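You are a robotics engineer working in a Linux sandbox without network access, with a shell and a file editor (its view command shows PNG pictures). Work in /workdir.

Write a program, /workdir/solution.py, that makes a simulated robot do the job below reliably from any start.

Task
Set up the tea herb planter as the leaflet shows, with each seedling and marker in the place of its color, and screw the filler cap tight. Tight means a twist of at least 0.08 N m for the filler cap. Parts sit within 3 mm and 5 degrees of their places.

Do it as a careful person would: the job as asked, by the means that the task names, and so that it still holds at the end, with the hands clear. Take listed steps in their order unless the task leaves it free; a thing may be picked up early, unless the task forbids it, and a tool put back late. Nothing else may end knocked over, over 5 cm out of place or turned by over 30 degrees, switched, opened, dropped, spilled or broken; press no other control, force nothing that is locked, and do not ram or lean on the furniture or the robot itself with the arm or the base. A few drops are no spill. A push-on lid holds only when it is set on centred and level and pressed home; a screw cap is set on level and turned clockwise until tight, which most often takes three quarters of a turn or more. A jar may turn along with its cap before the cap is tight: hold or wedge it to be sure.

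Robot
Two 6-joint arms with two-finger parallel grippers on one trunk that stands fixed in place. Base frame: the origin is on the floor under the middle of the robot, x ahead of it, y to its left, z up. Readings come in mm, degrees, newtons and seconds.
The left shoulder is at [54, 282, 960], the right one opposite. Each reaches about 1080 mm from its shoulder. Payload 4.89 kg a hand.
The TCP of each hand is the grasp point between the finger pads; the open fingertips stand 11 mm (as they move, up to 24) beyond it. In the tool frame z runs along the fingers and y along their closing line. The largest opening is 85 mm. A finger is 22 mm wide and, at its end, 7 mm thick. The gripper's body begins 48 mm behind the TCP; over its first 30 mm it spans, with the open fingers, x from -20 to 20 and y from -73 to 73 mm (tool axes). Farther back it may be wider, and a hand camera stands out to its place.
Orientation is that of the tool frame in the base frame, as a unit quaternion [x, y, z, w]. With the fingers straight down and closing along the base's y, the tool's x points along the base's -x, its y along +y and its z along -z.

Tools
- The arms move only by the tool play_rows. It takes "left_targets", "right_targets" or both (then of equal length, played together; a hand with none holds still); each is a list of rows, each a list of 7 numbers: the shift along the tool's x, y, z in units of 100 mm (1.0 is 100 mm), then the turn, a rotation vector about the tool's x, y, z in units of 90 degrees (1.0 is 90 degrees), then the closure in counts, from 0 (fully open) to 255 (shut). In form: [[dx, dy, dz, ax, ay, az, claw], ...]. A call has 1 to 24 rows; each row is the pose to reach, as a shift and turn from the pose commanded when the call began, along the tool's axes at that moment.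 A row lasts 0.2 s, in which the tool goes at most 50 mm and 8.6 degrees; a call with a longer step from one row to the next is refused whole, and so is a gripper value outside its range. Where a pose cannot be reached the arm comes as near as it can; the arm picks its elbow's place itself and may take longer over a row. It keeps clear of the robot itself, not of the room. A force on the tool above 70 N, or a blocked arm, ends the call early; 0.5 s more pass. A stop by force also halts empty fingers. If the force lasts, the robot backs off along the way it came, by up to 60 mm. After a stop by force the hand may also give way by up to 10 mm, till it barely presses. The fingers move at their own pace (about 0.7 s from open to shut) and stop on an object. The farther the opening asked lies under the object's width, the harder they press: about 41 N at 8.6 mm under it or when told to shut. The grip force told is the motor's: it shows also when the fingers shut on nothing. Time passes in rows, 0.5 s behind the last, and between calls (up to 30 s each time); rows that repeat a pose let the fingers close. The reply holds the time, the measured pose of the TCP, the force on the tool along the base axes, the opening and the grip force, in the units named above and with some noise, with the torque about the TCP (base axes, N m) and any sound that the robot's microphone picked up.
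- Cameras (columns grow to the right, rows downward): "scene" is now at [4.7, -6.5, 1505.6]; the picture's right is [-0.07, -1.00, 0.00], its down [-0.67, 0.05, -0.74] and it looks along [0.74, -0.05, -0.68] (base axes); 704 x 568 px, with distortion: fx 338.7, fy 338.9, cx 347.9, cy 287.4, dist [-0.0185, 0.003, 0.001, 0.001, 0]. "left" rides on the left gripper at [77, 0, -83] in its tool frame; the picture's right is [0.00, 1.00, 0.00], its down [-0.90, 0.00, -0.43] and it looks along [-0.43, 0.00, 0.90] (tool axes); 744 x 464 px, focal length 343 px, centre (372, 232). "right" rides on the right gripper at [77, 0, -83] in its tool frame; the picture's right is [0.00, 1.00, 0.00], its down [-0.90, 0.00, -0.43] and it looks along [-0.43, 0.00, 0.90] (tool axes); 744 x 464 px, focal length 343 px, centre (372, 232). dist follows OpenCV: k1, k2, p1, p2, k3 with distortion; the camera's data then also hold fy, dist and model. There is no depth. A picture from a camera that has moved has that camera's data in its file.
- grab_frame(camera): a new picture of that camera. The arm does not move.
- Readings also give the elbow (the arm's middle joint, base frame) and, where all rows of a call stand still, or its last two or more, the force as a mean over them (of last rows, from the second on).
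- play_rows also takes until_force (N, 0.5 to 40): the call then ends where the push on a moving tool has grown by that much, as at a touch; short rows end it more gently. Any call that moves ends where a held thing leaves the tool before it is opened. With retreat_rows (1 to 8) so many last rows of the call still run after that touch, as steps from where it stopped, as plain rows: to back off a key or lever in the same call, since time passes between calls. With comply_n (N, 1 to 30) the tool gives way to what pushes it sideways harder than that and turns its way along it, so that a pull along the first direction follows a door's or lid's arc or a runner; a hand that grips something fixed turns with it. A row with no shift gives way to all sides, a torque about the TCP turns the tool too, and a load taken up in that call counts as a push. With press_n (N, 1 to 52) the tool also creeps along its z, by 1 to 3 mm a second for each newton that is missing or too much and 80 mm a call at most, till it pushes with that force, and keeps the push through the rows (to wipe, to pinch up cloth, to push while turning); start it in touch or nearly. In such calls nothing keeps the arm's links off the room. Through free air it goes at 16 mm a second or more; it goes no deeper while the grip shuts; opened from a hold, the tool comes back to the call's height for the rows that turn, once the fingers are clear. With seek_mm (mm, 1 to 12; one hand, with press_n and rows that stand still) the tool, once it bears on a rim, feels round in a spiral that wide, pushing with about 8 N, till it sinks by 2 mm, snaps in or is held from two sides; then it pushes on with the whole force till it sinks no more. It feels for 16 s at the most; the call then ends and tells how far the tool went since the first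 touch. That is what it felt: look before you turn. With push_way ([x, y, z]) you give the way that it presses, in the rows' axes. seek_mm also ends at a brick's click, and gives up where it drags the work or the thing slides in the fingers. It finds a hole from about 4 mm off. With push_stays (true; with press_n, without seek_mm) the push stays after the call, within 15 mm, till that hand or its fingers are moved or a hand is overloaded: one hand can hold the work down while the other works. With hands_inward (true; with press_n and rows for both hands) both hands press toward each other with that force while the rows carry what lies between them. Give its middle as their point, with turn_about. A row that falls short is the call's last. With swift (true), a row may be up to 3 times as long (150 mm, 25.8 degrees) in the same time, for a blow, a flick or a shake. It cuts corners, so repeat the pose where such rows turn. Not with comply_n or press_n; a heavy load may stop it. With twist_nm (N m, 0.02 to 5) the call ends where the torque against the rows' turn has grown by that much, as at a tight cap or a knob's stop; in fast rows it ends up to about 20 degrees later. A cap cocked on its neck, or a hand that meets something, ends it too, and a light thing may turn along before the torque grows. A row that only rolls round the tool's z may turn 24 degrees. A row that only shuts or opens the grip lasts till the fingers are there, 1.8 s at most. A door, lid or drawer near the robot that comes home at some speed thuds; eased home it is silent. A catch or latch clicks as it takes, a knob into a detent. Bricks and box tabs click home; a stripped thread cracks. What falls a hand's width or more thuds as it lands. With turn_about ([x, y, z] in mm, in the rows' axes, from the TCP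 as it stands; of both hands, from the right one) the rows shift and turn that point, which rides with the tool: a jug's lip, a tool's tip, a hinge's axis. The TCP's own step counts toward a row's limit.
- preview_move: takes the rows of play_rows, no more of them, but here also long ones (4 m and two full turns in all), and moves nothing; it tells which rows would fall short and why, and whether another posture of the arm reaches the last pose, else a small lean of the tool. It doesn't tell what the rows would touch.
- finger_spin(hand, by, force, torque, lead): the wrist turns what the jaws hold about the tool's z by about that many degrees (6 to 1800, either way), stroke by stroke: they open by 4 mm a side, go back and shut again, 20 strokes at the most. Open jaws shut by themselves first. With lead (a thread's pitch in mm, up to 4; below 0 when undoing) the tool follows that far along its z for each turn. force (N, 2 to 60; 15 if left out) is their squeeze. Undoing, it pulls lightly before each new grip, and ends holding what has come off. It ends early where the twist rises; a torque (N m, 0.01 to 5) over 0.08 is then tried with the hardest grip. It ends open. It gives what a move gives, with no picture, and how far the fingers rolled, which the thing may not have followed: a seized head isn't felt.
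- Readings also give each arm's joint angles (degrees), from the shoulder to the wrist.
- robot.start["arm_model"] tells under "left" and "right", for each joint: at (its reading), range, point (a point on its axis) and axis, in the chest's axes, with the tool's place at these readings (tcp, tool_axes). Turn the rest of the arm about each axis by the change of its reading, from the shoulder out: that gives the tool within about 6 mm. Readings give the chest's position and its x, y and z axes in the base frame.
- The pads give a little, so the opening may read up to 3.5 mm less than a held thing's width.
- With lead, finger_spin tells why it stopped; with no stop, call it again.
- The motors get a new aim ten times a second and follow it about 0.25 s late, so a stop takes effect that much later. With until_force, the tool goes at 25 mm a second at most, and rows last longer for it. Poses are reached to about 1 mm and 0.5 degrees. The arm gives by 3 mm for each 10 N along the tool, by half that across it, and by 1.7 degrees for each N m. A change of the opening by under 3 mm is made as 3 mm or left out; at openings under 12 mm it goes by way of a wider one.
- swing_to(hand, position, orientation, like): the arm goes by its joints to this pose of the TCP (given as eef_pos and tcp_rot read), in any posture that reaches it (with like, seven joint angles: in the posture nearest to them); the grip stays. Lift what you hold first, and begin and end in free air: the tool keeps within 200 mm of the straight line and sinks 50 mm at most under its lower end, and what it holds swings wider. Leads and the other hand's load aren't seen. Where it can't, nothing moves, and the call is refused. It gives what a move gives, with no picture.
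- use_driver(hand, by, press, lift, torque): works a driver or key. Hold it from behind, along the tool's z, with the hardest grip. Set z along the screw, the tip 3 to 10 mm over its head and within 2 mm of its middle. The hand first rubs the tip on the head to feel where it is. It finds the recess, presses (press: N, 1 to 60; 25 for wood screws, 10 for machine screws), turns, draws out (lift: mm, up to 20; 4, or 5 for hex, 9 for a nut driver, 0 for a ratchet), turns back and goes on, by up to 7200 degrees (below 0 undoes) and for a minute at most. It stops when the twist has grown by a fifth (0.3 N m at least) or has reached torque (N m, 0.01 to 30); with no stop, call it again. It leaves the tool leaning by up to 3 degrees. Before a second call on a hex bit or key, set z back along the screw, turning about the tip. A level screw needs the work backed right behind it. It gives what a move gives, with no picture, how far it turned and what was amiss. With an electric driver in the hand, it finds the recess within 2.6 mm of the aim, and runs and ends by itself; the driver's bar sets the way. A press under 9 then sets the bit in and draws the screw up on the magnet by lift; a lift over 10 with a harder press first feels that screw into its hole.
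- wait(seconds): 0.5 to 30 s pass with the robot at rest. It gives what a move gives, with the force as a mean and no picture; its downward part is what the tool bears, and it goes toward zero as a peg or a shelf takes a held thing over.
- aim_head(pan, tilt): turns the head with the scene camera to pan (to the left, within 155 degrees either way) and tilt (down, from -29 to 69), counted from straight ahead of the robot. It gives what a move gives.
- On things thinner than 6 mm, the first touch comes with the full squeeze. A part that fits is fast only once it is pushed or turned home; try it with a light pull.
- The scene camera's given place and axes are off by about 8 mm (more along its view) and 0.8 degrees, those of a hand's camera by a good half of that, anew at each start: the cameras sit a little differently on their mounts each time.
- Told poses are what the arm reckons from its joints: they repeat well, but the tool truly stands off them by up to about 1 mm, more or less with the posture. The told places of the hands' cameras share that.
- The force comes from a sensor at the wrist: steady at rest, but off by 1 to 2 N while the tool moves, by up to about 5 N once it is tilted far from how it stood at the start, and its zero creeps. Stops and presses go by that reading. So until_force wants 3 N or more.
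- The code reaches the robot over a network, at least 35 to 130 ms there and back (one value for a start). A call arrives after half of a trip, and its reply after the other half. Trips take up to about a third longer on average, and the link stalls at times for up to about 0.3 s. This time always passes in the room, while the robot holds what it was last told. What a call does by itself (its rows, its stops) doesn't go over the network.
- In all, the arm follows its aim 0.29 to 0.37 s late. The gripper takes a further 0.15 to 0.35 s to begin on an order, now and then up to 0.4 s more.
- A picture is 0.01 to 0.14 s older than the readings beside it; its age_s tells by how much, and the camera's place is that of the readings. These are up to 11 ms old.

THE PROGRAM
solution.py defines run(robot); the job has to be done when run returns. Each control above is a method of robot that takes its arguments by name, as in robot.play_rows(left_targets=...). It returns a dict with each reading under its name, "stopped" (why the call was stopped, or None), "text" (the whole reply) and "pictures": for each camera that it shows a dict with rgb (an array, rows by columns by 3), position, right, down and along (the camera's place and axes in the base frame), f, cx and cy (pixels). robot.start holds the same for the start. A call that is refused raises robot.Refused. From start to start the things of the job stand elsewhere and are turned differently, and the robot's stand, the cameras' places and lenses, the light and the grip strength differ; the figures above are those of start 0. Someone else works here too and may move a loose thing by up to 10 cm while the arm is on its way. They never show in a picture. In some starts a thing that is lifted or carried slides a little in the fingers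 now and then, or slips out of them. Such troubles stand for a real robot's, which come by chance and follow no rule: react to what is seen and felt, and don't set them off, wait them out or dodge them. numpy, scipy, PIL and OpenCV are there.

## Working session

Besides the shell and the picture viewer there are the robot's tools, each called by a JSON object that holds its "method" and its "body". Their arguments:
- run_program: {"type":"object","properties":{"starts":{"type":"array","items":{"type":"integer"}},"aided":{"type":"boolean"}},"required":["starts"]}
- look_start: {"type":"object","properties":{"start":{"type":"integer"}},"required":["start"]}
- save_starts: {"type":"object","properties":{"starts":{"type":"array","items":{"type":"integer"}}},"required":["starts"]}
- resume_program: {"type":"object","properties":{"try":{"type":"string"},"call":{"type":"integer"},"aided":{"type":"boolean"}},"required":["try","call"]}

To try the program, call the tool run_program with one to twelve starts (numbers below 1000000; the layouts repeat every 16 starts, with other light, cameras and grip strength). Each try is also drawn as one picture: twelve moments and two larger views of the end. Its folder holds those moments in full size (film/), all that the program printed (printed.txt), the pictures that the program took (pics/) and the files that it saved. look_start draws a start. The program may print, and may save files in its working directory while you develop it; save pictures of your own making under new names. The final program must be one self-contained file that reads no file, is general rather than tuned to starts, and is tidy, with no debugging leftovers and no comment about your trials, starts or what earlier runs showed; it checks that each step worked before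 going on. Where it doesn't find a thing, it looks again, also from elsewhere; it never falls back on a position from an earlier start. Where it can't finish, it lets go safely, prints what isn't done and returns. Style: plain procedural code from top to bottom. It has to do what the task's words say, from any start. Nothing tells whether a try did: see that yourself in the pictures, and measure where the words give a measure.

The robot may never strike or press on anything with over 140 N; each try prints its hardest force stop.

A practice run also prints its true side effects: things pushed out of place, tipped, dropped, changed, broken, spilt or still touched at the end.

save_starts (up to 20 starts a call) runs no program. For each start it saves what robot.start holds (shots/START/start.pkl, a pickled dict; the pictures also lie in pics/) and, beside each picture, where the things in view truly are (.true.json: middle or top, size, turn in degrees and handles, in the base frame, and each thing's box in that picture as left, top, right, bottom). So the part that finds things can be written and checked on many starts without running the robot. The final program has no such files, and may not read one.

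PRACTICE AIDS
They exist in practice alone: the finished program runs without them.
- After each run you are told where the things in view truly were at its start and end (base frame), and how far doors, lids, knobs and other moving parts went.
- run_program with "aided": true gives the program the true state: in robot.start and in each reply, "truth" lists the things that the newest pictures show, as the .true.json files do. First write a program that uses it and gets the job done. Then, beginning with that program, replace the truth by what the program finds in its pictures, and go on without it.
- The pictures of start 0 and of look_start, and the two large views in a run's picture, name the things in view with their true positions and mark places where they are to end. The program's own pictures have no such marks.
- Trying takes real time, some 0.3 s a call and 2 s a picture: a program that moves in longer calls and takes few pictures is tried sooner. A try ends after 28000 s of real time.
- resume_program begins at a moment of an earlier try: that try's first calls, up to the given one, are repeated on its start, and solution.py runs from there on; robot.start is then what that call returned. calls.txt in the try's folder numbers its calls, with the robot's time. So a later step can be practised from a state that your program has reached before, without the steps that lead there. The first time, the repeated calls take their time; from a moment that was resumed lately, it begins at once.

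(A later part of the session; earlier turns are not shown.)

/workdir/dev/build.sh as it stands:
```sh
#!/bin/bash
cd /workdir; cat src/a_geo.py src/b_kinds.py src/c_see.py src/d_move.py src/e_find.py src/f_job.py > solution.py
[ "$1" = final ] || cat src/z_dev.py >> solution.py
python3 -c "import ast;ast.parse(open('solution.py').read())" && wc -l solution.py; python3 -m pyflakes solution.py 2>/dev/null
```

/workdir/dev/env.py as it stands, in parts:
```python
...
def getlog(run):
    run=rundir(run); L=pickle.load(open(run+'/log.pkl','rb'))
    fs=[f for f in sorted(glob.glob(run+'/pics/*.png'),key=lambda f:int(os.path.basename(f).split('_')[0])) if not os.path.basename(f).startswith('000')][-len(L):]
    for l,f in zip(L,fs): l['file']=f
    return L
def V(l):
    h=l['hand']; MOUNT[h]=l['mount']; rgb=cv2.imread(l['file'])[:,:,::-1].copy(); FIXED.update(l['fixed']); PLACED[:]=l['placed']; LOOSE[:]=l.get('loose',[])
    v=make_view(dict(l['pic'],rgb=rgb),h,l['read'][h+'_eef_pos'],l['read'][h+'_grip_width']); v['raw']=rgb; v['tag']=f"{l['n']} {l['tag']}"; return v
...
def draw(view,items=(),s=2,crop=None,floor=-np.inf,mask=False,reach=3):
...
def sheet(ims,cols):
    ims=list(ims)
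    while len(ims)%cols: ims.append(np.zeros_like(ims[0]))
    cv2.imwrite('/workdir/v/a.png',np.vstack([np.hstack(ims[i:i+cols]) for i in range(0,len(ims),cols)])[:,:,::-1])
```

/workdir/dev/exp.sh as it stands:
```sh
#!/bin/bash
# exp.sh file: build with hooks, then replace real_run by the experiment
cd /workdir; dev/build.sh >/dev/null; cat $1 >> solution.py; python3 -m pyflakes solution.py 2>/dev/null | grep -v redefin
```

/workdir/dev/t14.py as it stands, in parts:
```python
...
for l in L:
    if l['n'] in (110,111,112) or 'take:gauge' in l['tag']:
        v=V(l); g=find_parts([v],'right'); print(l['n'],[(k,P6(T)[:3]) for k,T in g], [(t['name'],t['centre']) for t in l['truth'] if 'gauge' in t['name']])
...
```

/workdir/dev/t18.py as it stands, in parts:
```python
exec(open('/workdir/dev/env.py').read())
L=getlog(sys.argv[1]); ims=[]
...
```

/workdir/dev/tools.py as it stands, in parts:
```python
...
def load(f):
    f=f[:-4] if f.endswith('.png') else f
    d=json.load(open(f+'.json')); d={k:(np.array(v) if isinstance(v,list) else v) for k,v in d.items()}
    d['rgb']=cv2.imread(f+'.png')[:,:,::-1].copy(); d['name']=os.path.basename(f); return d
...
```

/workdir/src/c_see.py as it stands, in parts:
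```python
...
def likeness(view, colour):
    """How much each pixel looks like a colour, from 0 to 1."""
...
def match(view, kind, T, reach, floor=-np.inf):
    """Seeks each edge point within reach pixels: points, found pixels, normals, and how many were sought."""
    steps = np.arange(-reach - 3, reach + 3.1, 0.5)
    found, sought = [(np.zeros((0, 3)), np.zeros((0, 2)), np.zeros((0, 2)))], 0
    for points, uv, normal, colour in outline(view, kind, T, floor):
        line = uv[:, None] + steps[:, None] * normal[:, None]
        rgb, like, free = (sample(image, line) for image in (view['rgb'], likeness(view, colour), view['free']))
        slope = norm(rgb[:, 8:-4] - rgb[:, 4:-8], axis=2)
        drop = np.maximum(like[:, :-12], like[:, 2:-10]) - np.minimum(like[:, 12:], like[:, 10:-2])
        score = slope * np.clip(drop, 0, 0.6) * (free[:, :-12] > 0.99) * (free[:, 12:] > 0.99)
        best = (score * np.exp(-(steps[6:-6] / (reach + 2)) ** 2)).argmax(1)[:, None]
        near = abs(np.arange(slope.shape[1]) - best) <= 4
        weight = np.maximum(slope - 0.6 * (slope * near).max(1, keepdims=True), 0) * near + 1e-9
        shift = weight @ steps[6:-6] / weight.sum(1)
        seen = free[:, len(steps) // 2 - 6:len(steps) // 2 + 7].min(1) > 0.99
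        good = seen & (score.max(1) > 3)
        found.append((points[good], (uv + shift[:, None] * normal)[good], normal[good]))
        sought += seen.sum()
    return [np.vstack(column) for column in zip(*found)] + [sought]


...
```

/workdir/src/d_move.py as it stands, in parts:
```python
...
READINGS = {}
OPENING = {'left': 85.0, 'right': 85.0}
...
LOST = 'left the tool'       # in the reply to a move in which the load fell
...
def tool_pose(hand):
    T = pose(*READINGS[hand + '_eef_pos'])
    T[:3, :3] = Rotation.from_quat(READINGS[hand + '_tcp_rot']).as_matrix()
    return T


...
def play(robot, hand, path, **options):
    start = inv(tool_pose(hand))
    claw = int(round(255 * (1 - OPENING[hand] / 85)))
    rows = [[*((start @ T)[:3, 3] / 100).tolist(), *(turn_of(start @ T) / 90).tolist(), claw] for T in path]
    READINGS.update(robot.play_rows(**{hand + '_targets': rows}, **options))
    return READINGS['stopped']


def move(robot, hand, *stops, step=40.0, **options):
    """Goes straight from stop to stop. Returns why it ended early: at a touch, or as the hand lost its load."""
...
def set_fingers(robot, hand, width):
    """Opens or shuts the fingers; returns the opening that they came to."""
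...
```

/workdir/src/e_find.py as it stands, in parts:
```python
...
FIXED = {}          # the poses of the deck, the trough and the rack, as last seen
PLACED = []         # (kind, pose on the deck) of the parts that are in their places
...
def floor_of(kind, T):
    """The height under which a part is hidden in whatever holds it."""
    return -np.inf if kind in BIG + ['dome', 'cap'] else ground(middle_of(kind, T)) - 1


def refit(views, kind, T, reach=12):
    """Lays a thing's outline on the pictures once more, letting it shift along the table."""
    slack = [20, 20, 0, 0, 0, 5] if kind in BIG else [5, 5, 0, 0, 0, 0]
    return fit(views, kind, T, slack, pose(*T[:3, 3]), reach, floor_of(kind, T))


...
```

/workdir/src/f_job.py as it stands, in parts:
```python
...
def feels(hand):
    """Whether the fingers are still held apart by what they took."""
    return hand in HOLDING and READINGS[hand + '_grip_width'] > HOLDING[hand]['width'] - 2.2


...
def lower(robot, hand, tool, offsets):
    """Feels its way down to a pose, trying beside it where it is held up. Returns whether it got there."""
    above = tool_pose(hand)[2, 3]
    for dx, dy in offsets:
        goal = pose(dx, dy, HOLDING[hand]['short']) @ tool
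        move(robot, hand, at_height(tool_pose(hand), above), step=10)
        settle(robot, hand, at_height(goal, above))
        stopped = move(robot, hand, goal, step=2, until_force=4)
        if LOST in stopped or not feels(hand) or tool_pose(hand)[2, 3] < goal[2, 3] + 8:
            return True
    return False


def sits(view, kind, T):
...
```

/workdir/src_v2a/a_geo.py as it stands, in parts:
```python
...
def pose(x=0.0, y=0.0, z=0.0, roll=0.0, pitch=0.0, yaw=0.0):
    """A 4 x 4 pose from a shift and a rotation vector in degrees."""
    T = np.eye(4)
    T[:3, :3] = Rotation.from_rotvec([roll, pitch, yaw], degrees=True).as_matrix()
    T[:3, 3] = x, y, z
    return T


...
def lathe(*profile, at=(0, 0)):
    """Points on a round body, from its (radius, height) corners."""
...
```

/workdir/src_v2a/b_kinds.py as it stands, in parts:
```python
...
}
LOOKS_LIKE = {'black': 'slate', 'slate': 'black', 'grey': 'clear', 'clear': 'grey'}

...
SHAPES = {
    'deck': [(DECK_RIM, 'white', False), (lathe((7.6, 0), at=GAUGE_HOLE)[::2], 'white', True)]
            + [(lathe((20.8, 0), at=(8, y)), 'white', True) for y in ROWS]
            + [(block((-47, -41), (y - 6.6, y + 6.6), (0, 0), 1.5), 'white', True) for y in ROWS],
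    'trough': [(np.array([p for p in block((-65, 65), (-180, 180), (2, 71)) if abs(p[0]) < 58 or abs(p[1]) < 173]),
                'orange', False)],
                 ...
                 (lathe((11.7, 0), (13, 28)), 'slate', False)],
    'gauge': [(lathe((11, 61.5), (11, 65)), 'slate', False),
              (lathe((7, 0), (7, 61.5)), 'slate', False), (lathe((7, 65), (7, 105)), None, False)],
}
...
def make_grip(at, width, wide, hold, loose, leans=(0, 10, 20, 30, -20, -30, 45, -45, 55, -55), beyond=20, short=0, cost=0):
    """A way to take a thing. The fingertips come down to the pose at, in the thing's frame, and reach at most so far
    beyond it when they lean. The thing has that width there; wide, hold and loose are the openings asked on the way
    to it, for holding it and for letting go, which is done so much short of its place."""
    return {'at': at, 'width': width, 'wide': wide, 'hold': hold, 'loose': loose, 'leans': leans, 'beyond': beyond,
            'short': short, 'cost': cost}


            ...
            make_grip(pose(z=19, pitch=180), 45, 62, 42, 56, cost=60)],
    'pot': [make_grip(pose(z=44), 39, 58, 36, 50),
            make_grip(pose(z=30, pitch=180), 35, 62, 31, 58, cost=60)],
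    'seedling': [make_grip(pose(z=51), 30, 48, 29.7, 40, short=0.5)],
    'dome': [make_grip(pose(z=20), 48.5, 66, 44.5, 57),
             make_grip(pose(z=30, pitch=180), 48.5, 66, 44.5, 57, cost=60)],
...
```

View /workdir/v/a.png

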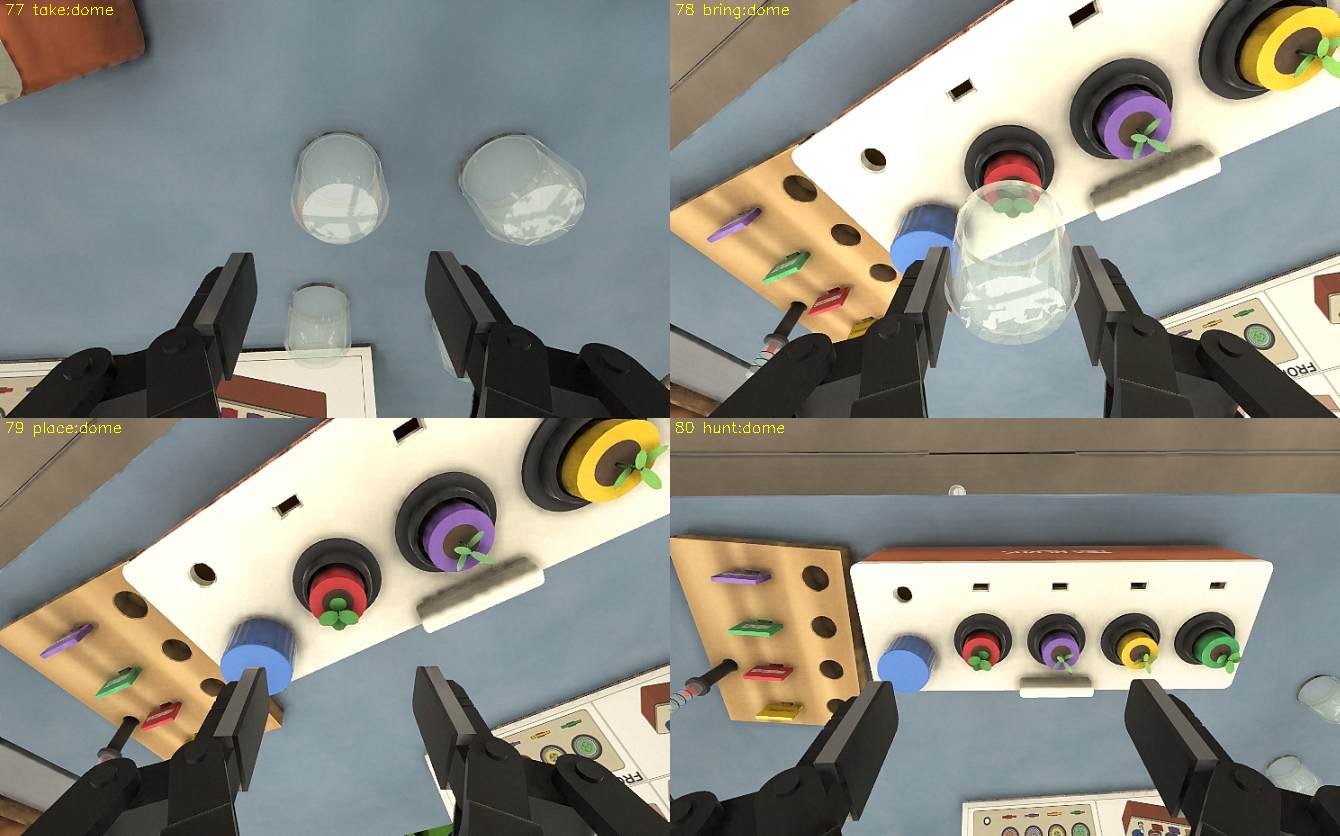

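```bash
cd /workdir; awk '$2>655 && $2<684' runs/028_start0/calls.txt; ls runs/028_start0/film; cat > dev/x9.py <<'EOF'

def run(robot):
    L = pickle.load(open('/workdir/runs/028_start0/log.pkl', 'rb')) if False else None
    r = robot.start
    print({k: r[k] for k in r if k.startswith('left') or k in ('clock', 'stopped')}, r['text'][:300])
    r = robot.grab_frame(camera='left')
    print([(t['name'], t['centre'], t.get('tilt')) for t in r['truth'] if 'dome' in t['name']])
EOF
dev/exp.sh dev/x9.py
```

```text
354 656.6 s play_rows
355 658.1 s play_rows
356 663.2 s play_rows
357 665.5 s play_rows
358 665.5 s grab_frame
359 666.7 s play_rows
360 667.7 s play_rows
361 668.8 s play_rows
362 669.9 s play_rows
363 674.9 s play_rows
364 677.2 s play_rows
365 678.7 s play_rows
366 680.7 s play_rows
367 680.8 s grab_frame
368 682.9 s play_rows
369 683.0 s grab_frame
00_0s.png
01_41s.png
02_77s.png
03_115s.png
04_165s.png
05_295s.png
06_364s.png
07_507s.png
08_699s.png
09_867s.png
10_1021s.png
11_1170s.png
```

{"method": "resume_program", "body": {"try": "028_start0", "call": 364, "aided": true}}

```text
start 0: the program ran to its end; ended at 677 s after 1 calls; force stops 0; side effects: herb dome1 is still touched; picture: runs/029_start0/film.png
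truly, at the start (base frame, mm): planter trough middle [953.0, -47.0, 776.0], turned -91.0 degrees; planter deck middle [746.0, -75.0, 758.0], turned -89.0 degrees; filler strainer middle [765.0, 356.0, 760.0], turned -127.0 degrees; net pot middle [720.0, 181.0, 766.0], turned -98.0 degrees; net pot middle [706.0, 289.0, 766.0], turned -87.0 degrees; net pot middle [800.0, 172.0, 766.0], turned -100.0 degrees; net pot middle [790.0, 263.0, 766.0], turned -92.0 degrees; mint seedling middle [840.0, -329.0, 784.0], turned -95.0 degrees; chamomile seedling middle [728.0, -319.0, 784.0], turned -95.0 degrees; lavender seedling middle [895.0, -333.0, 784.0], turned -95.0 degrees; hibiscus seedling middle [784.0, -324.0, 784.0], turned -95.0 degrees; seedling dome middle [891.0, 197.0, 763.0], turned -98.0 degrees; seedling dome middle [891.0, 294.0, 763.0], turned -85.0 degrees; seedling dome middle [1013.0, 182.0, 763.0], turned -112.0 degrees; seedling dome middle [1034.0, 302.0, 763.0], turned -89.0 degrees; mint marker middle [779.0, -387.0, 767.0], turned -95.0 degrees
truly, at the end (base frame, mm): planter trough middle [765.0, -73.0, 776.0], turned -90.0 degrees; planter deck middle [765.0, -74.0, 822.0], turned -90.0 degrees; net pot middle [773.0, -75.0, 807.0], turned -129.0 degrees; net pot middle [772.0, 64.0, 807.0], turned -41.0 degrees; net pot middle [773.0, -144.0, 806.0], turned -115.0 degrees; net pot middle [773.0, -6.0, 807.0], turned -138.0 degrees; mint seedling middle [774.0, 64.0, 823.0], turned -90.0 degrees; chamomile seedling middle [774.0, -6.0, 823.0], turned -90.0 degrees; lavender seedling middle [774.0, -74.0, 823.0], turned -90.0 degrees; hibiscus seedling middle [773.0, -143.0, 823.0], turned -90.0 degrees; seedling dome middle [772.0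, -143.0, 846.0], turned -128.0 degrees; seedling dome middle [1013.0, 182.0, 763.0], turned -112.0 degrees; mint marker middle [779.0, -387.0, 767.0], turned -95.0 degrees; chamomile marker middle [890.0, -396.0, 767.0], turned -95.0 degrees; lavender marker middle [723.0, -382.0, 767.0], turned -95.0 degrees; hibiscus marker middle [834.0, -392.0, 767.0], turned -95.0 degrees
{'stopped': None, 'clock': 677.2, 'left_eef_pos': [771.1, -142.1, 866.0], 'left_tcp_rot': [0.259, 0.962, -0.02, 0.088], 'left_contact_force': [0.4, -0.6, 0.0], 'left_wrist_torque': [0.04, 0.04, -0.01], 'left_grip_width': 48.0, 'left_grip_force': 12.7, 'left_joint angles': [29.9, 60.8, 0.0, 41.1, 112.3, 90.3, -0.3], 'left_elbow': [378.0, 229.1, 1167.0], "left joints allow a turn about the tool's z of": [170.0, -170.0]} clock: 677.2
left_eef_pos: [771.1, -142.1, 866.0]
left_tcp_rot: [0.259, 0.962, -0.02, 0.088]
left_contact_force: [0.4, -0.6, 0.0]
left_wrist_torque: [0.04, 0.04, -0.01]
left_grip_width: 48.0
left_grip_force: 12.7
left_joint angles: [29.9, 60.8, 0.0, 41.1, 112.3, 90.3, -0.3]
left_elbow: [378.0, 229.1
[('seedling dome', [772.0, -143.0, 846.0], 0), ('seedling dome', [891.0, 294.0, 763.0], 0), ('seedling dome', [1013.0, 182.0, 763.0], 0), ('seedling dome', [1034.0, 302.0, 763.0], 0)]
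```

{"method": "resume_program", "body": {"try": "028_start0", "call": 365, "aided": true}}

```text
start 0: the program ran to its end; ended at 679 s after 1 calls; force stops 0; side effects: herb dome1 on the floor; picture: runs/030_start0/film.png
truly, at the start (base frame, mm): planter trough middle [953.0, -47.0, 776.0], turned -91.0 degrees; planter deck middle [746.0, -75.0, 758.0], turned -89.0 degrees; filler strainer middle [765.0, 356.0, 760.0], turned -127.0 degrees; net pot middle [720.0, 181.0, 766.0], turned -98.0 degrees; net pot middle [706.0, 289.0, 766.0], turned -87.0 degrees; net pot middle [800.0, 172.0, 766.0], turned -100.0 degrees; net pot middle [790.0, 263.0, 766.0], turned -92.0 degrees; mint seedling middle [840.0, -329.0, 784.0], turned -95.0 degrees; chamomile seedling middle [728.0, -319.0, 784.0], turned -95.0 degrees; lavender seedling middle [895.0, -333.0, 784.0], turned -95.0 degrees; hibiscus seedling middle [784.0, -324.0, 784.0], turned -95.0 degrees; seedling dome middle [891.0, 197.0, 763.0], turned -98.0 degrees; seedling dome middle [891.0, 294.0, 763.0], turned -85.0 degrees; seedling dome middle [1013.0, 182.0, 763.0], turned -112.0 degrees; seedling dome middle [1034.0, 302.0, 763.0], turned -89.0 degrees; mint marker middle [779.0, -387.0, 767.0], turned -95.0 degrees
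truly, at the end (base frame, mm): planter trough middle [765.0, -73.0, 776.0], turned -90.0 degrees; planter deck middle [765.0, -74.0, 822.0], turned -90.0 degrees; net pot middle [773.0, -75.0, 807.0], turned -129.0 degrees; net pot middle [772.0, 64.0, 807.0], turned -41.0 degrees; net pot middle [772.0, -143.0, 807.0], turned -115.0 degrees; net pot middle [773.0, -6.0, 807.0], turned -138.0 degrees; mint seedling middle [774.0, 64.0, 823.0], turned -90.0 degrees; chamomile seedling middle [774.0, -6.0, 823.0], turned -90.0 degrees; lavender seedling middle [774.0, -74.0, 823.0], turned -90.0 degrees; hibiscus seedling middle [773.0, -143.0, 823.0], turned -87.0 degrees; seedling dome middle [644.0, -93.0, 768.0], turned -50.0 degrees; seedling dome middle [1013.0, 182.0, 763.0], turned -112.0 degrees; mint marker middle [779.0, -387.0, 767.0], turned -95.0 degrees; chamomile marker middle [890.0, -396.0, 767.0], turned -95.0 degrees; lavender marker middle [723.0, -382.0, 767.0], turned -95.0 degrees; hibiscus marker middle [834.0, -392.0, 767.0], turned -95.0 degrees
{'stopped': None, 'clock': 678.7, 'left_eef_pos': [771.0, -142.1, 866.0], 'left_tcp_rot': [0.259, 0.962, -0.02, 0.088], 'left_contact_force': [0.3, -0.5, -0.4], 'left_mean force': [0.28, -0.51, -0.32], 'left_wrist_torque': [0.04, 0.02, -0.01], 'left_grip_width': 57.6, 'left_grip_force': 0.0, 'left_joint angles': [29.9, 60.8, 0.0, 41.1, 112.3, 90.3, -0.3], 'left_elbow': [378.0, 229.0, 1167.1], "left joints allow a turn about the tool's z of": [170.0, -170.0]} clock: 678.7
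left_eef_pos: [771.0, -142.1, 866.0]
left_tcp_rot: [0.259, 0.962, -0.02, 0.088]
left_contact_force: [0.3, -0.5, -0.4]
left_mean force: [0.28, -0.51, -0.32]
left_wrist_torque: [0.04, 0.02, -0.01]
left_grip_width: 57.6
left_grip_force: 0.0
left_joint angles: [29.9, 60.8, 0.0, 41.1, 112.3,
[('seedling dome', [656.0, -91.0, 768.0], 86), ('seedling dome', [1013.0, 182.0, 763.0], 0)]
```

```bash
cd /workdir; cat > dev/x9.py <<'EOF'

def run(robot):
    READINGS.update(robot.start); OPENING['left'] = 44.5
    def show(tag):
        r = robot.grab_frame(camera='left')
        print(tag, READINGS['left_eef_pos'], READINGS['left_contact_force'], [(t['name'][-4:], t['centre'], t.get('tilt')) for t in r['truth'] if ('dome' in t['name'] or 'pot' in t['name']) and t['centre'][0] < 850 and t['centre'][1] < -90])
    READINGS.update(robot.wait(seconds=3)); show('wait')
    set_fingers(robot, 'left', 57); show('open')
EOF
dev/exp.sh dev/x9.py
```

```text
(no output)
```

{"method": "resume_program", "body": {"try": "028_start0", "call": 364, "aided": true}}

```text
start 0: the program ran to its end; ended at 683 s after 4 calls; force stops 0; side effects: none; picture: runs/031_start0/film.png
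truly, at the start (base frame, mm): planter trough middle [953.0, -47.0, 776.0], turned -91.0 degrees; planter deck middle [746.0, -75.0, 758.0], turned -89.0 degrees; filler strainer middle [765.0, 356.0, 760.0], turned -127.0 degrees; net pot middle [720.0, 181.0, 766.0], turned -98.0 degrees; net pot middle [706.0, 289.0, 766.0], turned -87.0 degrees; net pot middle [800.0, 172.0, 766.0], turned -100.0 degrees; net pot middle [790.0, 263.0, 766.0], turned -92.0 degrees; mint seedling middle [840.0, -329.0, 784.0], turned -95.0 degrees; chamomile seedling middle [728.0, -319.0, 784.0], turned -95.0 degrees; lavender seedling middle [895.0, -333.0, 784.0], turned -95.0 degrees; hibiscus seedling middle [784.0, -324.0, 784.0], turned -95.0 degrees; seedling dome middle [891.0, 197.0, 763.0], turned -98.0 degrees; seedling dome middle [891.0, 294.0, 763.0], turned -85.0 degrees; seedling dome middle [1013.0, 182.0, 763.0], turned -112.0 degrees; seedling dome middle [1034.0, 302.0, 763.0], turned -89.0 degrees; mint marker middle [779.0, -387.0, 767.0], turned -95.0 degrees
truly, at the end (base frame, mm): planter trough middle [765.0, -73.0, 776.0], turned -90.0 degrees; planter deck middle [765.0, -74.0, 822.0], turned -90.0 degrees; net pot middle [773.0, -75.0, 807.0], turned -129.0 degrees; net pot middle [772.0, 64.0, 807.0], turned -41.0 degrees; net pot middle [772.0, -144.0, 807.0], turned -115.0 degrees; net pot middle [773.0, -6.0, 807.0], turned -138.0 degrees; mint seedling middle [774.0, 64.0, 823.0], turned -90.0 degrees; chamomile seedling middle [774.0, -6.0, 823.0], turned -90.0 degrees; lavender seedling middle [774.0, -74.0, 823.0], turned -90.0 degrees; hibiscus seedling middle [773.0, -143.0, 823.0], turned -90.0 degrees; seedling dome middle [772.0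, -143.0, 847.0], turned -128.0 degrees; seedling dome middle [1013.0, 182.0, 763.0], turned -112.0 degrees; mint marker middle [779.0, -387.0, 767.0], turned -95.0 degrees; chamomile marker middle [890.0, -396.0, 767.0], turned -95.0 degrees; lavender marker middle [723.0, -382.0, 767.0], turned -95.0 degrees; hibiscus marker middle [834.0, -392.0, 767.0], turned -95.0 degrees
wait [771.0, -142.1, 866.0] [0.2, -0.6, -0.3] [(' pot', [772.0, -144.0, 806.0], 0), ('dome', [772.0, -143.0, 846.0], 0)]
open [771.0, -142.1, 866.0] [0.3, -0.8, -0.3] [(' pot', [772.0, -144.0, 807.0], 0), ('dome', [772.0, -143.0, 847.0], 0)]
```

```bash
cd /workdir; cat > dev/x9.py <<'EOF'

def run(robot):
    READINGS.update(robot.start); OPENING['left'] = 44.5
    base = tool_pose('left'); rng = np.random.default_rng(1)
    for dz, n in ((2.5, 80), (0, 80), (-1, 60)):
        for k in range(n):
            play(robot, 'left', [pose(z=5) @ base] * 2)
            goal = pose(*rng.normal(0, 0.4, 2), dz) @ base
            play(robot, 'left', [goal] * 3)
            set_fingers(robot, 'left', 57)
            play(robot, 'left', [pose(z=1) @ base] * 3)
            w = set_fingers(robot, 'left', 44.5)
            if w < 46.5:
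                print('lost at', dz, k); return
        print('ok', dz, n)
EOF
dev/exp.sh dev/x9.py
```

```text
(no output)
```

{"method": "resume_program", "body": {"try": "028_start0", "call": 364, "aided": true}}

```text
start 0: the program ran to its end; ended at 2131 s after 1101 calls; force stops 1, the hardest at 70 N; side effects: herb dome1 is still touched; picture: runs/032_start0/film.png
truly, at the start (base frame, mm): planter trough middle [953.0, -47.0, 776.0], turned -91.0 degrees; planter deck middle [746.0, -75.0, 758.0], turned -89.0 degrees; filler strainer middle [765.0, 356.0, 760.0], turned -127.0 degrees; net pot middle [720.0, 181.0, 766.0], turned -98.0 degrees; net pot middle [706.0, 289.0, 766.0], turned -87.0 degrees; net pot middle [800.0, 172.0, 766.0], turned -100.0 degrees; net pot middle [790.0, 263.0, 766.0], turned -92.0 degrees; mint seedling middle [840.0, -329.0, 784.0], turned -95.0 degrees; chamomile seedling middle [728.0, -319.0, 784.0], turned -95.0 degrees; lavender seedling middle [895.0, -333.0, 784.0], turned -95.0 degrees; hibiscus seedling middle [784.0, -324.0, 784.0], turned -95.0 degrees; seedling dome middle [891.0, 197.0, 763.0], turned -98.0 degrees; seedling dome middle [891.0, 294.0, 763.0], turned -85.0 degrees; seedling dome middle [1013.0, 182.0, 763.0], turned -112.0 degrees; seedling dome middle [1034.0, 302.0, 763.0], turned -89.0 degrees; mint marker middle [779.0, -387.0, 767.0], turned -95.0 degrees
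truly, at the end (base frame, mm): planter trough middle [765.0, -74.0, 776.0], turned -90.0 degrees; planter deck middle [766.0, -74.0, 822.0], turned -90.0 degrees; net pot middle [773.0, -75.0, 807.0], turned -128.0 degrees; net pot middle [773.0, 63.0, 807.0], turned -41.0 degrees; net pot middle [775.0, -145.0, 806.0], turned -127.0 degrees; net pot middle [773.0, -6.0, 807.0], turned -137.0 degrees; mint seedling middle [774.0, 63.0, 823.0], turned -90.0 degrees; chamomile seedling middle [774.0, -6.0, 823.0], turned -90.0 degrees; lavender seedling middle [774.0, -75.0, 823.0], turned -89.0 degrees; hibiscus seedling middle [773.0, -145.0, 823.0], turned -81.0 degrees; seedling dome middle [775.0, -146.0, 846.0], turned -177.0 degrees; seedling dome middle [1013.0, 182.0, 763.0], turned -112.0 degrees; mint marker middle [779.0, -387.0, 767.0], turned -95.0 degrees; chamomile marker middle [890.0, -396.0, 767.0], turned -95.0 degrees; lavender marker middle [723.0, -382.0, 767.0], turned -95.0 degrees; hibiscus marker middle [834.0, -392.0, 767.0], turned -95.0 degrees
ok 2.5 80
ok 0 80
ok -1 60
```

```bash
cd /workdir; awk 'NR>364{d=$2-p; if (NR>366 && (d>3 || d<0.9 || NF>4)) print NR-365, $0, d} {p=$2}' runs/032_start0/calls.txt | head; sed -n 366,378p runs/032_start0/calls.txt | tr '\n' ';'; echo; awk 'NR>365{k=(NR-366)%5; d=$2-p; s[k]+=d; n[k]++; D[NR]=d; K[NR]=k} {p=$2} END{for(i in D){e=D[i]-s[K[i]]/n[K[i]]; if (e>0.45||e<-0.45) print int((i-366)/5), K[i], D[i]}}' runs/032_start0/calls.txt | sort -n | head -20 | tr '\n' ';'
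```

```text
366 679.5 s play_rows;367 681.2 s play_rows;368 682.5 s play_rows;369 684.0 s play_rows;370 685.0 s play_rows;371 686.3 s play_rows;372 687.8 s play_rows;373 689.0 s play_rows;374 690.5 s play_rows;375 691.5 s play_rows;376 692.8 s play_rows;377 694.3 s play_rows;378 695.6 s play_rows;
9 1 1.9;111 0 1.9;166 1 1.9;169 1 1.9;172 1 1.9;177 1 1.9;185 4 1.7;190 2 1.9;192 2 1.8;192 4 1.7;193 4 1.7;194 4 1.7;198 4 1.6;200 2 2;201 4 1.6;203 4 1.7;205 2 1.9;207 4 1.6;208 2 1.9;209 4 1.7;
```

```bash
cd /workdir; python3 - <<'EOF'
p='src/b_kinds.py'; s=open(p).read()
s=s.replace("'pot': [make_grip(pose(z=44), 39, 58, 36, 50),","'pot': [make_grip(pose(z=44), 39, 58, 36, 50, short=1.2),")
s=s.replace("'dome': [make_grip(pose(z=20), 48.5, 66, 44.5, 57),","'dome': [make_grip(pose(z=20), 48.5, 66, 44.5, 57, short=2.5),")
open(p,'w').write(s)
p='src/f_job.py'; s=open(p).read()
s=s.replace("""        if LOST in stopped or not feels(hand) or tool_pose(hand)[2, 3] < goal[2, 3] + 8:
            return True
""","""        if LOST in stopped or not feels(hand) or tool_pose(hand)[2, 3] < goal[2, 3] + 8:
            if stopped:         # nothing is let go under pressure
                move(robot, hand, pose(z=2.5) @ tool_pose(hand))
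            return True
""")
open(p,'w').write(s)
EOF
cat > dev/t20.py <<'EOF'
exec(open('/workdir/dev/env.py').read())
ims=[]
for r in ('028_start10','028_start15','028_start2','028_start7'):
    L=getlog(r)
    l=[l for l in L if l['tag']=='take:gauge'][0]; v=V(l); T,share=refit([v],'gauge',l['plan']['start'],8); print(r,share)
    ims.append(draw(v,[('gauge',T)],2,160,floor_of('gauge',T)))
    im=draw(dict(v,raw=np.repeat((likeness(v,'slate')*255).astype(np.uint8)[...,None],3,2)),[('gauge',T)],2,160,9999); ims.append(im)
sheet(ims,4)
EOF
python3 dev/t20.py
```

```text
028_start10 0.4918032786885246
028_start15 0.7
028_start2 0.6101694915254238
028_start7 0.7391304347826086
```

View /workdir/v/a.png

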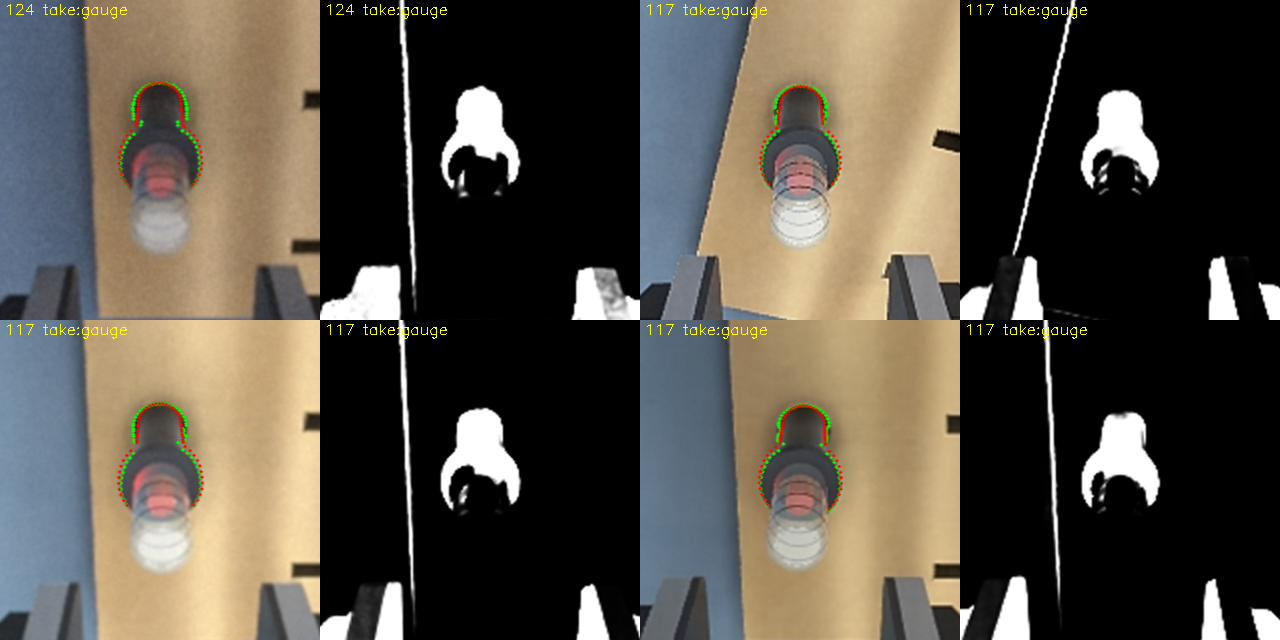

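```bash
cd /workdir; cat > dev/t21.py <<'EOF'
exec(open('/workdir/dev/env.py').read())
cases=[]
for r in sorted(glob.glob('runs/028_*')):
    L=getlog(r)
    for l in L:
        if l['tag']=='take:gauge' and abs(l['plan']['start'][2,3]-745)<1: cases.append(('take',l,V(l),l['plan']['start']))
        if l['tag']=='place:gauge': cases.append(('sits',l,V(l),l['goal']))
for rf,rt,z0,z1 in ((11,7,61.5,65),(10.5,7,61.5,65),(10.5,7.5,61.5,65),(10,7.5,61.5,65),(10.5,7.5,60,63),(10.2,7.5,62,65),(10.2,7.8,62,65)):
    SHAPES['gauge']=[(lathe((rf,z0),(rf,z1)),'slate',False),(lathe((rt,0),(rt,z0)),'slate',False),(lathe((7,z1),(7,105)),None,False)]
    out={'take':[],'sits':[]}; mv=[]
    for tag,l,v,T in cases:
        FIXED.update(l['fixed']); PLACED[:]=l['placed']
        U,s=refit([v],'gauge',T,8); out[tag].append(round(s,2))
        if tag=='sits': mv.append((U-T)[:2,3])
    print(rf,rt,z0,z1,np.array(out['take'])*100,np.array(out['sits'])*100,np.mean(mv,0))
EOF
python3 dev/t21.py
```

```text
11 7 61.5 65 [49. 62. 65. 62. 70. 61. 74.] [ 97.  97. 100. 100. 100.  97.  97.] [ 1.2 -0.1]
10.5 7 61.5 65 [72. 83. 74. 81. 95. 85. 89.] [100. 100. 100. 100. 100.  97. 100.] [ 1.  -0.1]
10.5 7.5 61.5 65 [87. 86. 89. 89. 92. 90. 89.] [100. 100. 100. 100. 100.  97. 100.] [ 1.  -0.1]
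10 7.5 61.5 65 [88. 86. 89. 89. 90. 89. 88.] [ 97. 100. 100. 100. 100.  97. 100.] [ 1.1 -0.1]
10.5 7.5 60 63 [89. 87. 89. 89. 90. 90. 88.] [ 50.  56.  56.  62. 100.  50.  62.] [ 2.6 -0.2]
10.2 7.5 62 65 [89. 86. 89. 89. 90. 90. 88.] [100. 100. 100. 100. 100.  97. 100.] [ 0.9 -0.1]
10.2 7.8 62 65 [89. 88. 89. 87. 90. 90. 87.] [100. 100. 100. 100. 100.  97. 100.] [ 0.9 -0.1]
```

```bash
cd /workdir; python3 - <<'EOF'
p='src/b_kinds.py'; s=open(p).read()
s=s.replace("""[(lathe((11, 61.5), (11, 65)), 'slate', False),
              (lathe((7, 0), (7, 61.5)), 'slate', False), (lathe((7, 65), (7, 105)), None, False)]""","""[(lathe((10.3, 62), (10.3, 65.5)), 'slate', False),
              (lathe((7.5, 0), (7.5, 62)), 'slate', False), (lathe((7, 65.5), (7, 105)), None, False)]""")
open(p,'w').write(s)
EOF
python3 - <<'EOF'
exec(open('/workdir/dev/env.py').read())
L=getlog('026_start6'); print([t for t in L[-1]['truth'] if 'dome' in t['name']][:1])
for r in ('025_start2','025_start6','026_start6','028_start10'):
    try: L=getlog(r)
    except Exception as e: print(r,e); continue
    hs=[l for l in L if l['tag']=='hunt:dome']
    print(r,len(hs)//3)
    last=None
    for i in range(0,len(hs),3):
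        tr=[(np.array(t['centre']).astype(int).tolist(),t['tilt']) for t in hs[i+2]['truth'] if 'dome' in t['name'] and (t['tilt']>5 or t['centre'][1]<140 and t['centre'][2]<840)]
        print('  ',i//3,hs[i]['n'],np.round(hs[i]['read'][hs[i]['hand']+'_eef_pos']),tr if tr!=last else '"'); last=tr
EOF
```

```text
[{'name': 'seedling dome', 'centre': [979.0, 113.0, 765.0], 'size': [50.0, 50.0, 47.0], 'yaw': -30.0, 'tilt': 90, 'foot_top_z': [731.0, 800.0]}]
025_start2 0
025_start6 0
026_start6 11
   0 142 [805.  88. 918.] [([979, 113, 765], 90)]
   1 145 [884. 131. 918.] "
   2 149 [877. 131. 919.] "
   3 156 [764. -49. 956.] [([979, 113, 765], 90), ([790, -51, 855], 40)]
   4 159 [878. 110. 918.] "
   5 166 [793. 154. 918.] [([979, 113, 765], 90), ([903, 88, 763], 180), ([790, -51, 855], 40)]
   6 169 [853.  87. 918.] "
   7 173 [845.  88. 918.] [([979, 113, 765], 90), ([925, -5, 763], 180), ([790, -51, 855], 40)]
   8 176 [831.  17. 918.] "
   9 182 [827.  15. 917.] [([979, 113, 765], 90), ([926, -6, 763], 180), ([781, -51, 851], 85)]
   10 191 [920. 286. 918.] [([979, 113, 765], 90), ([926, -6, 763], 180), ([780, -50, 851], 85)]
028_start10 2
   0 83 [893. 182. 918.] []
   1 86 [894. 164. 918.] "
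```

```bash
cd /workdir; python3 - <<'EOF'
exec(open('/workdir/dev/env.py').read())
ims=[]
for r in sorted(glob.glob('runs/028_*')):
    L=getlog(r)
    ls=[l for l in L if l['tag']=='place:dome']
    l=ls[min(2,len(ls)-1)]; v=V(l); T,share=refit([v],'dome',l['goal'],6); v['tag']=f"{r[9:]} {share:.2f}"
    ims.append(draw(v,[('dome',l['goal'])],1.6,200,9999))
L=getlog('026_start6')
for n in (156,157,158,182): 
    v=V(L[n]); ims.append(draw(v,[('dome',pose(785,-51,830))],1.6,200,9999))
sheet(ims,4)
EOF
```

```text
(no output)
```

View /workdir/v/a.png

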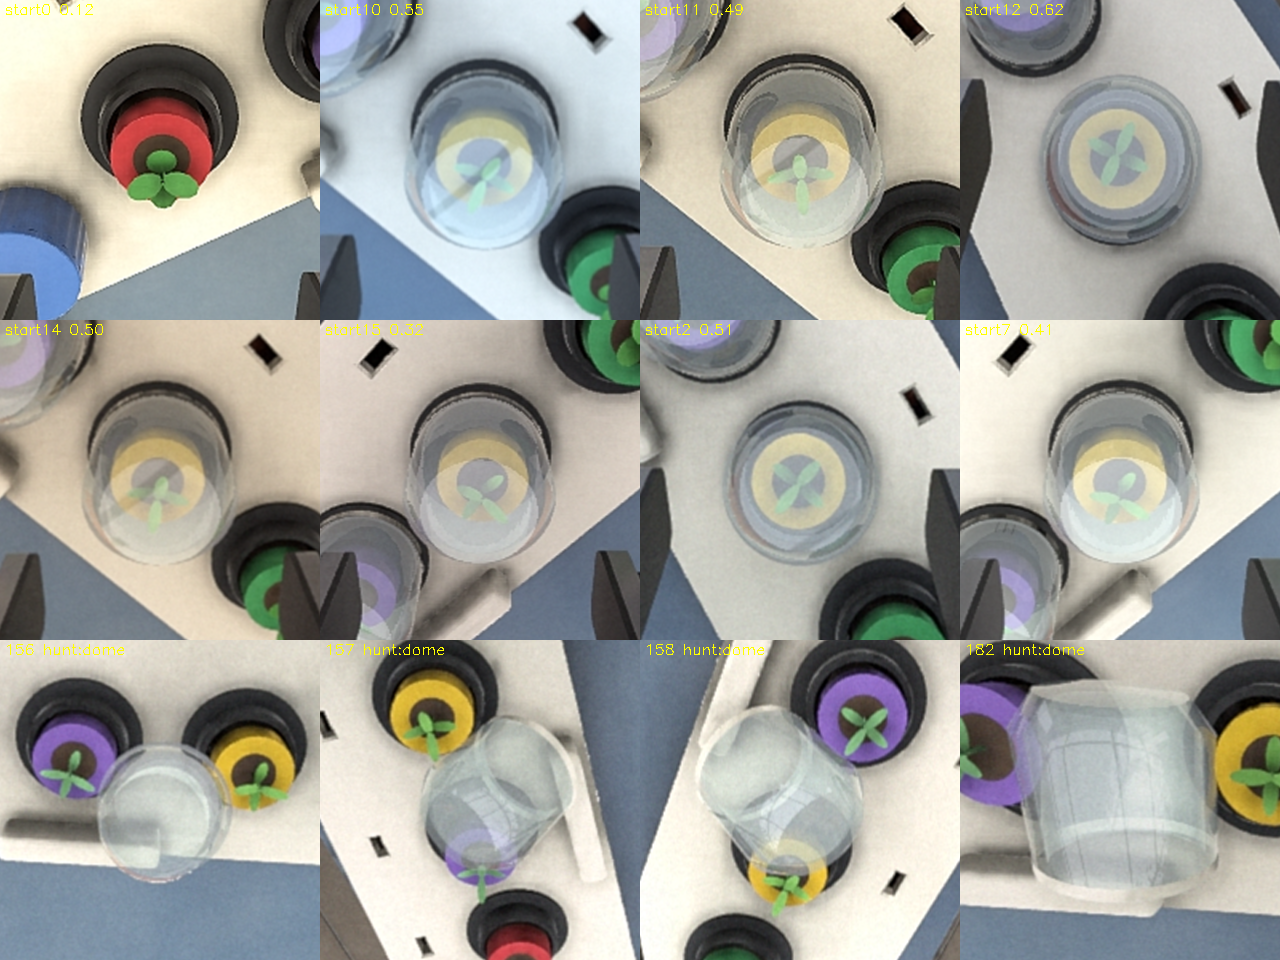

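```bash
cd /workdir; python3 - <<'EOF'
p='src/c_see.py'; s=open(p).read()
s=s.replace("""        slope = norm(rgb[:, 8:-4] - rgb[:, 4:-8], axis=2)
""","""        if colour == 'clear':       # it draws whatever lies behind it toward its own tint
            like = -norm(rgb - TINT, axis=2) / 60
        slope = norm(rgb[:, 8:-4] - rgb[:, 4:-8], axis=2)
""")
open(p,'w').write(s)
p='src/b_kinds.py'; s=open(p).read()
s=s.replace("LOOKS_LIKE =","TINT = np.array([160.0, 172.0, 175.0])      # of the domes\nLOOKS_LIKE =")
open(p,'w').write(s)
EOF
cat > dev/t22.py <<'EOF'
exec(open('/workdir/dev/env.py').read())
cases=[]
for r in sorted(glob.glob('runs/028_*'))+sorted(glob.glob('runs/024_*')):
    L=getlog(r)
    for l in L:
        if l['tag']=='take:dome':
            tr=min([t for t in l['truth'] if 'dome' in t['name']],key=lambda t:norm(t['centre'][:2]-l['plan']['start'][:2,3]))
            if norm(tr['centre'][:2]-l['plan']['start'][:2,3])<6: cases.append(('take',l,V(l),l['plan']['start'],tr['centre']))
        if l['tag']=='place:dome' and 'start0' not in r: cases.append(('sits',l,V(l),l['goal'],None))
        if l['tag'].startswith('place') and 'seedling' in l['tag']: cases.append(('none',l,V(l),pose(z=38.5)@l['goal'],None))
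for tint in eval(sys.argv[1]):
    TINT=np.array(tint,float); out={'take':[],'sits':[],'none':[]}; mv={'take':[],'sits':[],'none':[]}
    for tag,l,v,T,c in cases:
        FIXED.update(l['fixed']); PLACED[:]=l['placed']
        U,s=refit([v],'dome',T,8 if tag=='take' else 6); out[tag].append(s); mv[tag].append(norm((U-T)[:2,3] if c is None else U[:2,3]-c[:2]))
    print(tint,*[f"{k} {np.percentile(out[k],[0,10,50,90,100])*100} d {np.percentile(mv[k],[50,100])}" for k in out],sep='\n   ')
EOF
python3 dev/t22.py "[(160,172,175),(150,162,165),(175,185,185),(140,152,155)]"
```

```text
(160, 172, 175)
   take [ 70.4  83.   88.7 100.  100. ] d [0.7 1.9]
   sits [33.3 58.1 77.9 87.1 94.3] d [0.7 5.2]
   none [15.1 18.4 26.2 36.5 45.1] d [5.4 7.6]
(150, 162, 165)
   take [ 70.4  83.4  88.7 100.  100. ] d [0.7 1.9]
   sits [40.  61.5 77.6 87.4 92.5] d [0.7 3.7]
   none [ 8.5 17.  28.3 39.7 42.9] d [5.1 7.9]
(175, 185, 185)
   take [ 70.4  83.   88.7 100.  100. ] d [0.7 1.9]
   sits [42.5 61.5 78.4 84.8 87.5] d [0.8 5.8]
   none [12.9 17.  24.6 31.9 47.6] d [5.6 8.1]
(140, 152, 155)
   take [ 69.   82.5  88.6 100.  100. ] d [0.7 1.9]
   sits [47.5 60.7 79.1 89.4 91.7] d [0.7 3. ]
   none [17.4 19.8 30.3 41.4 45.7] d [5.5 7.7]
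```

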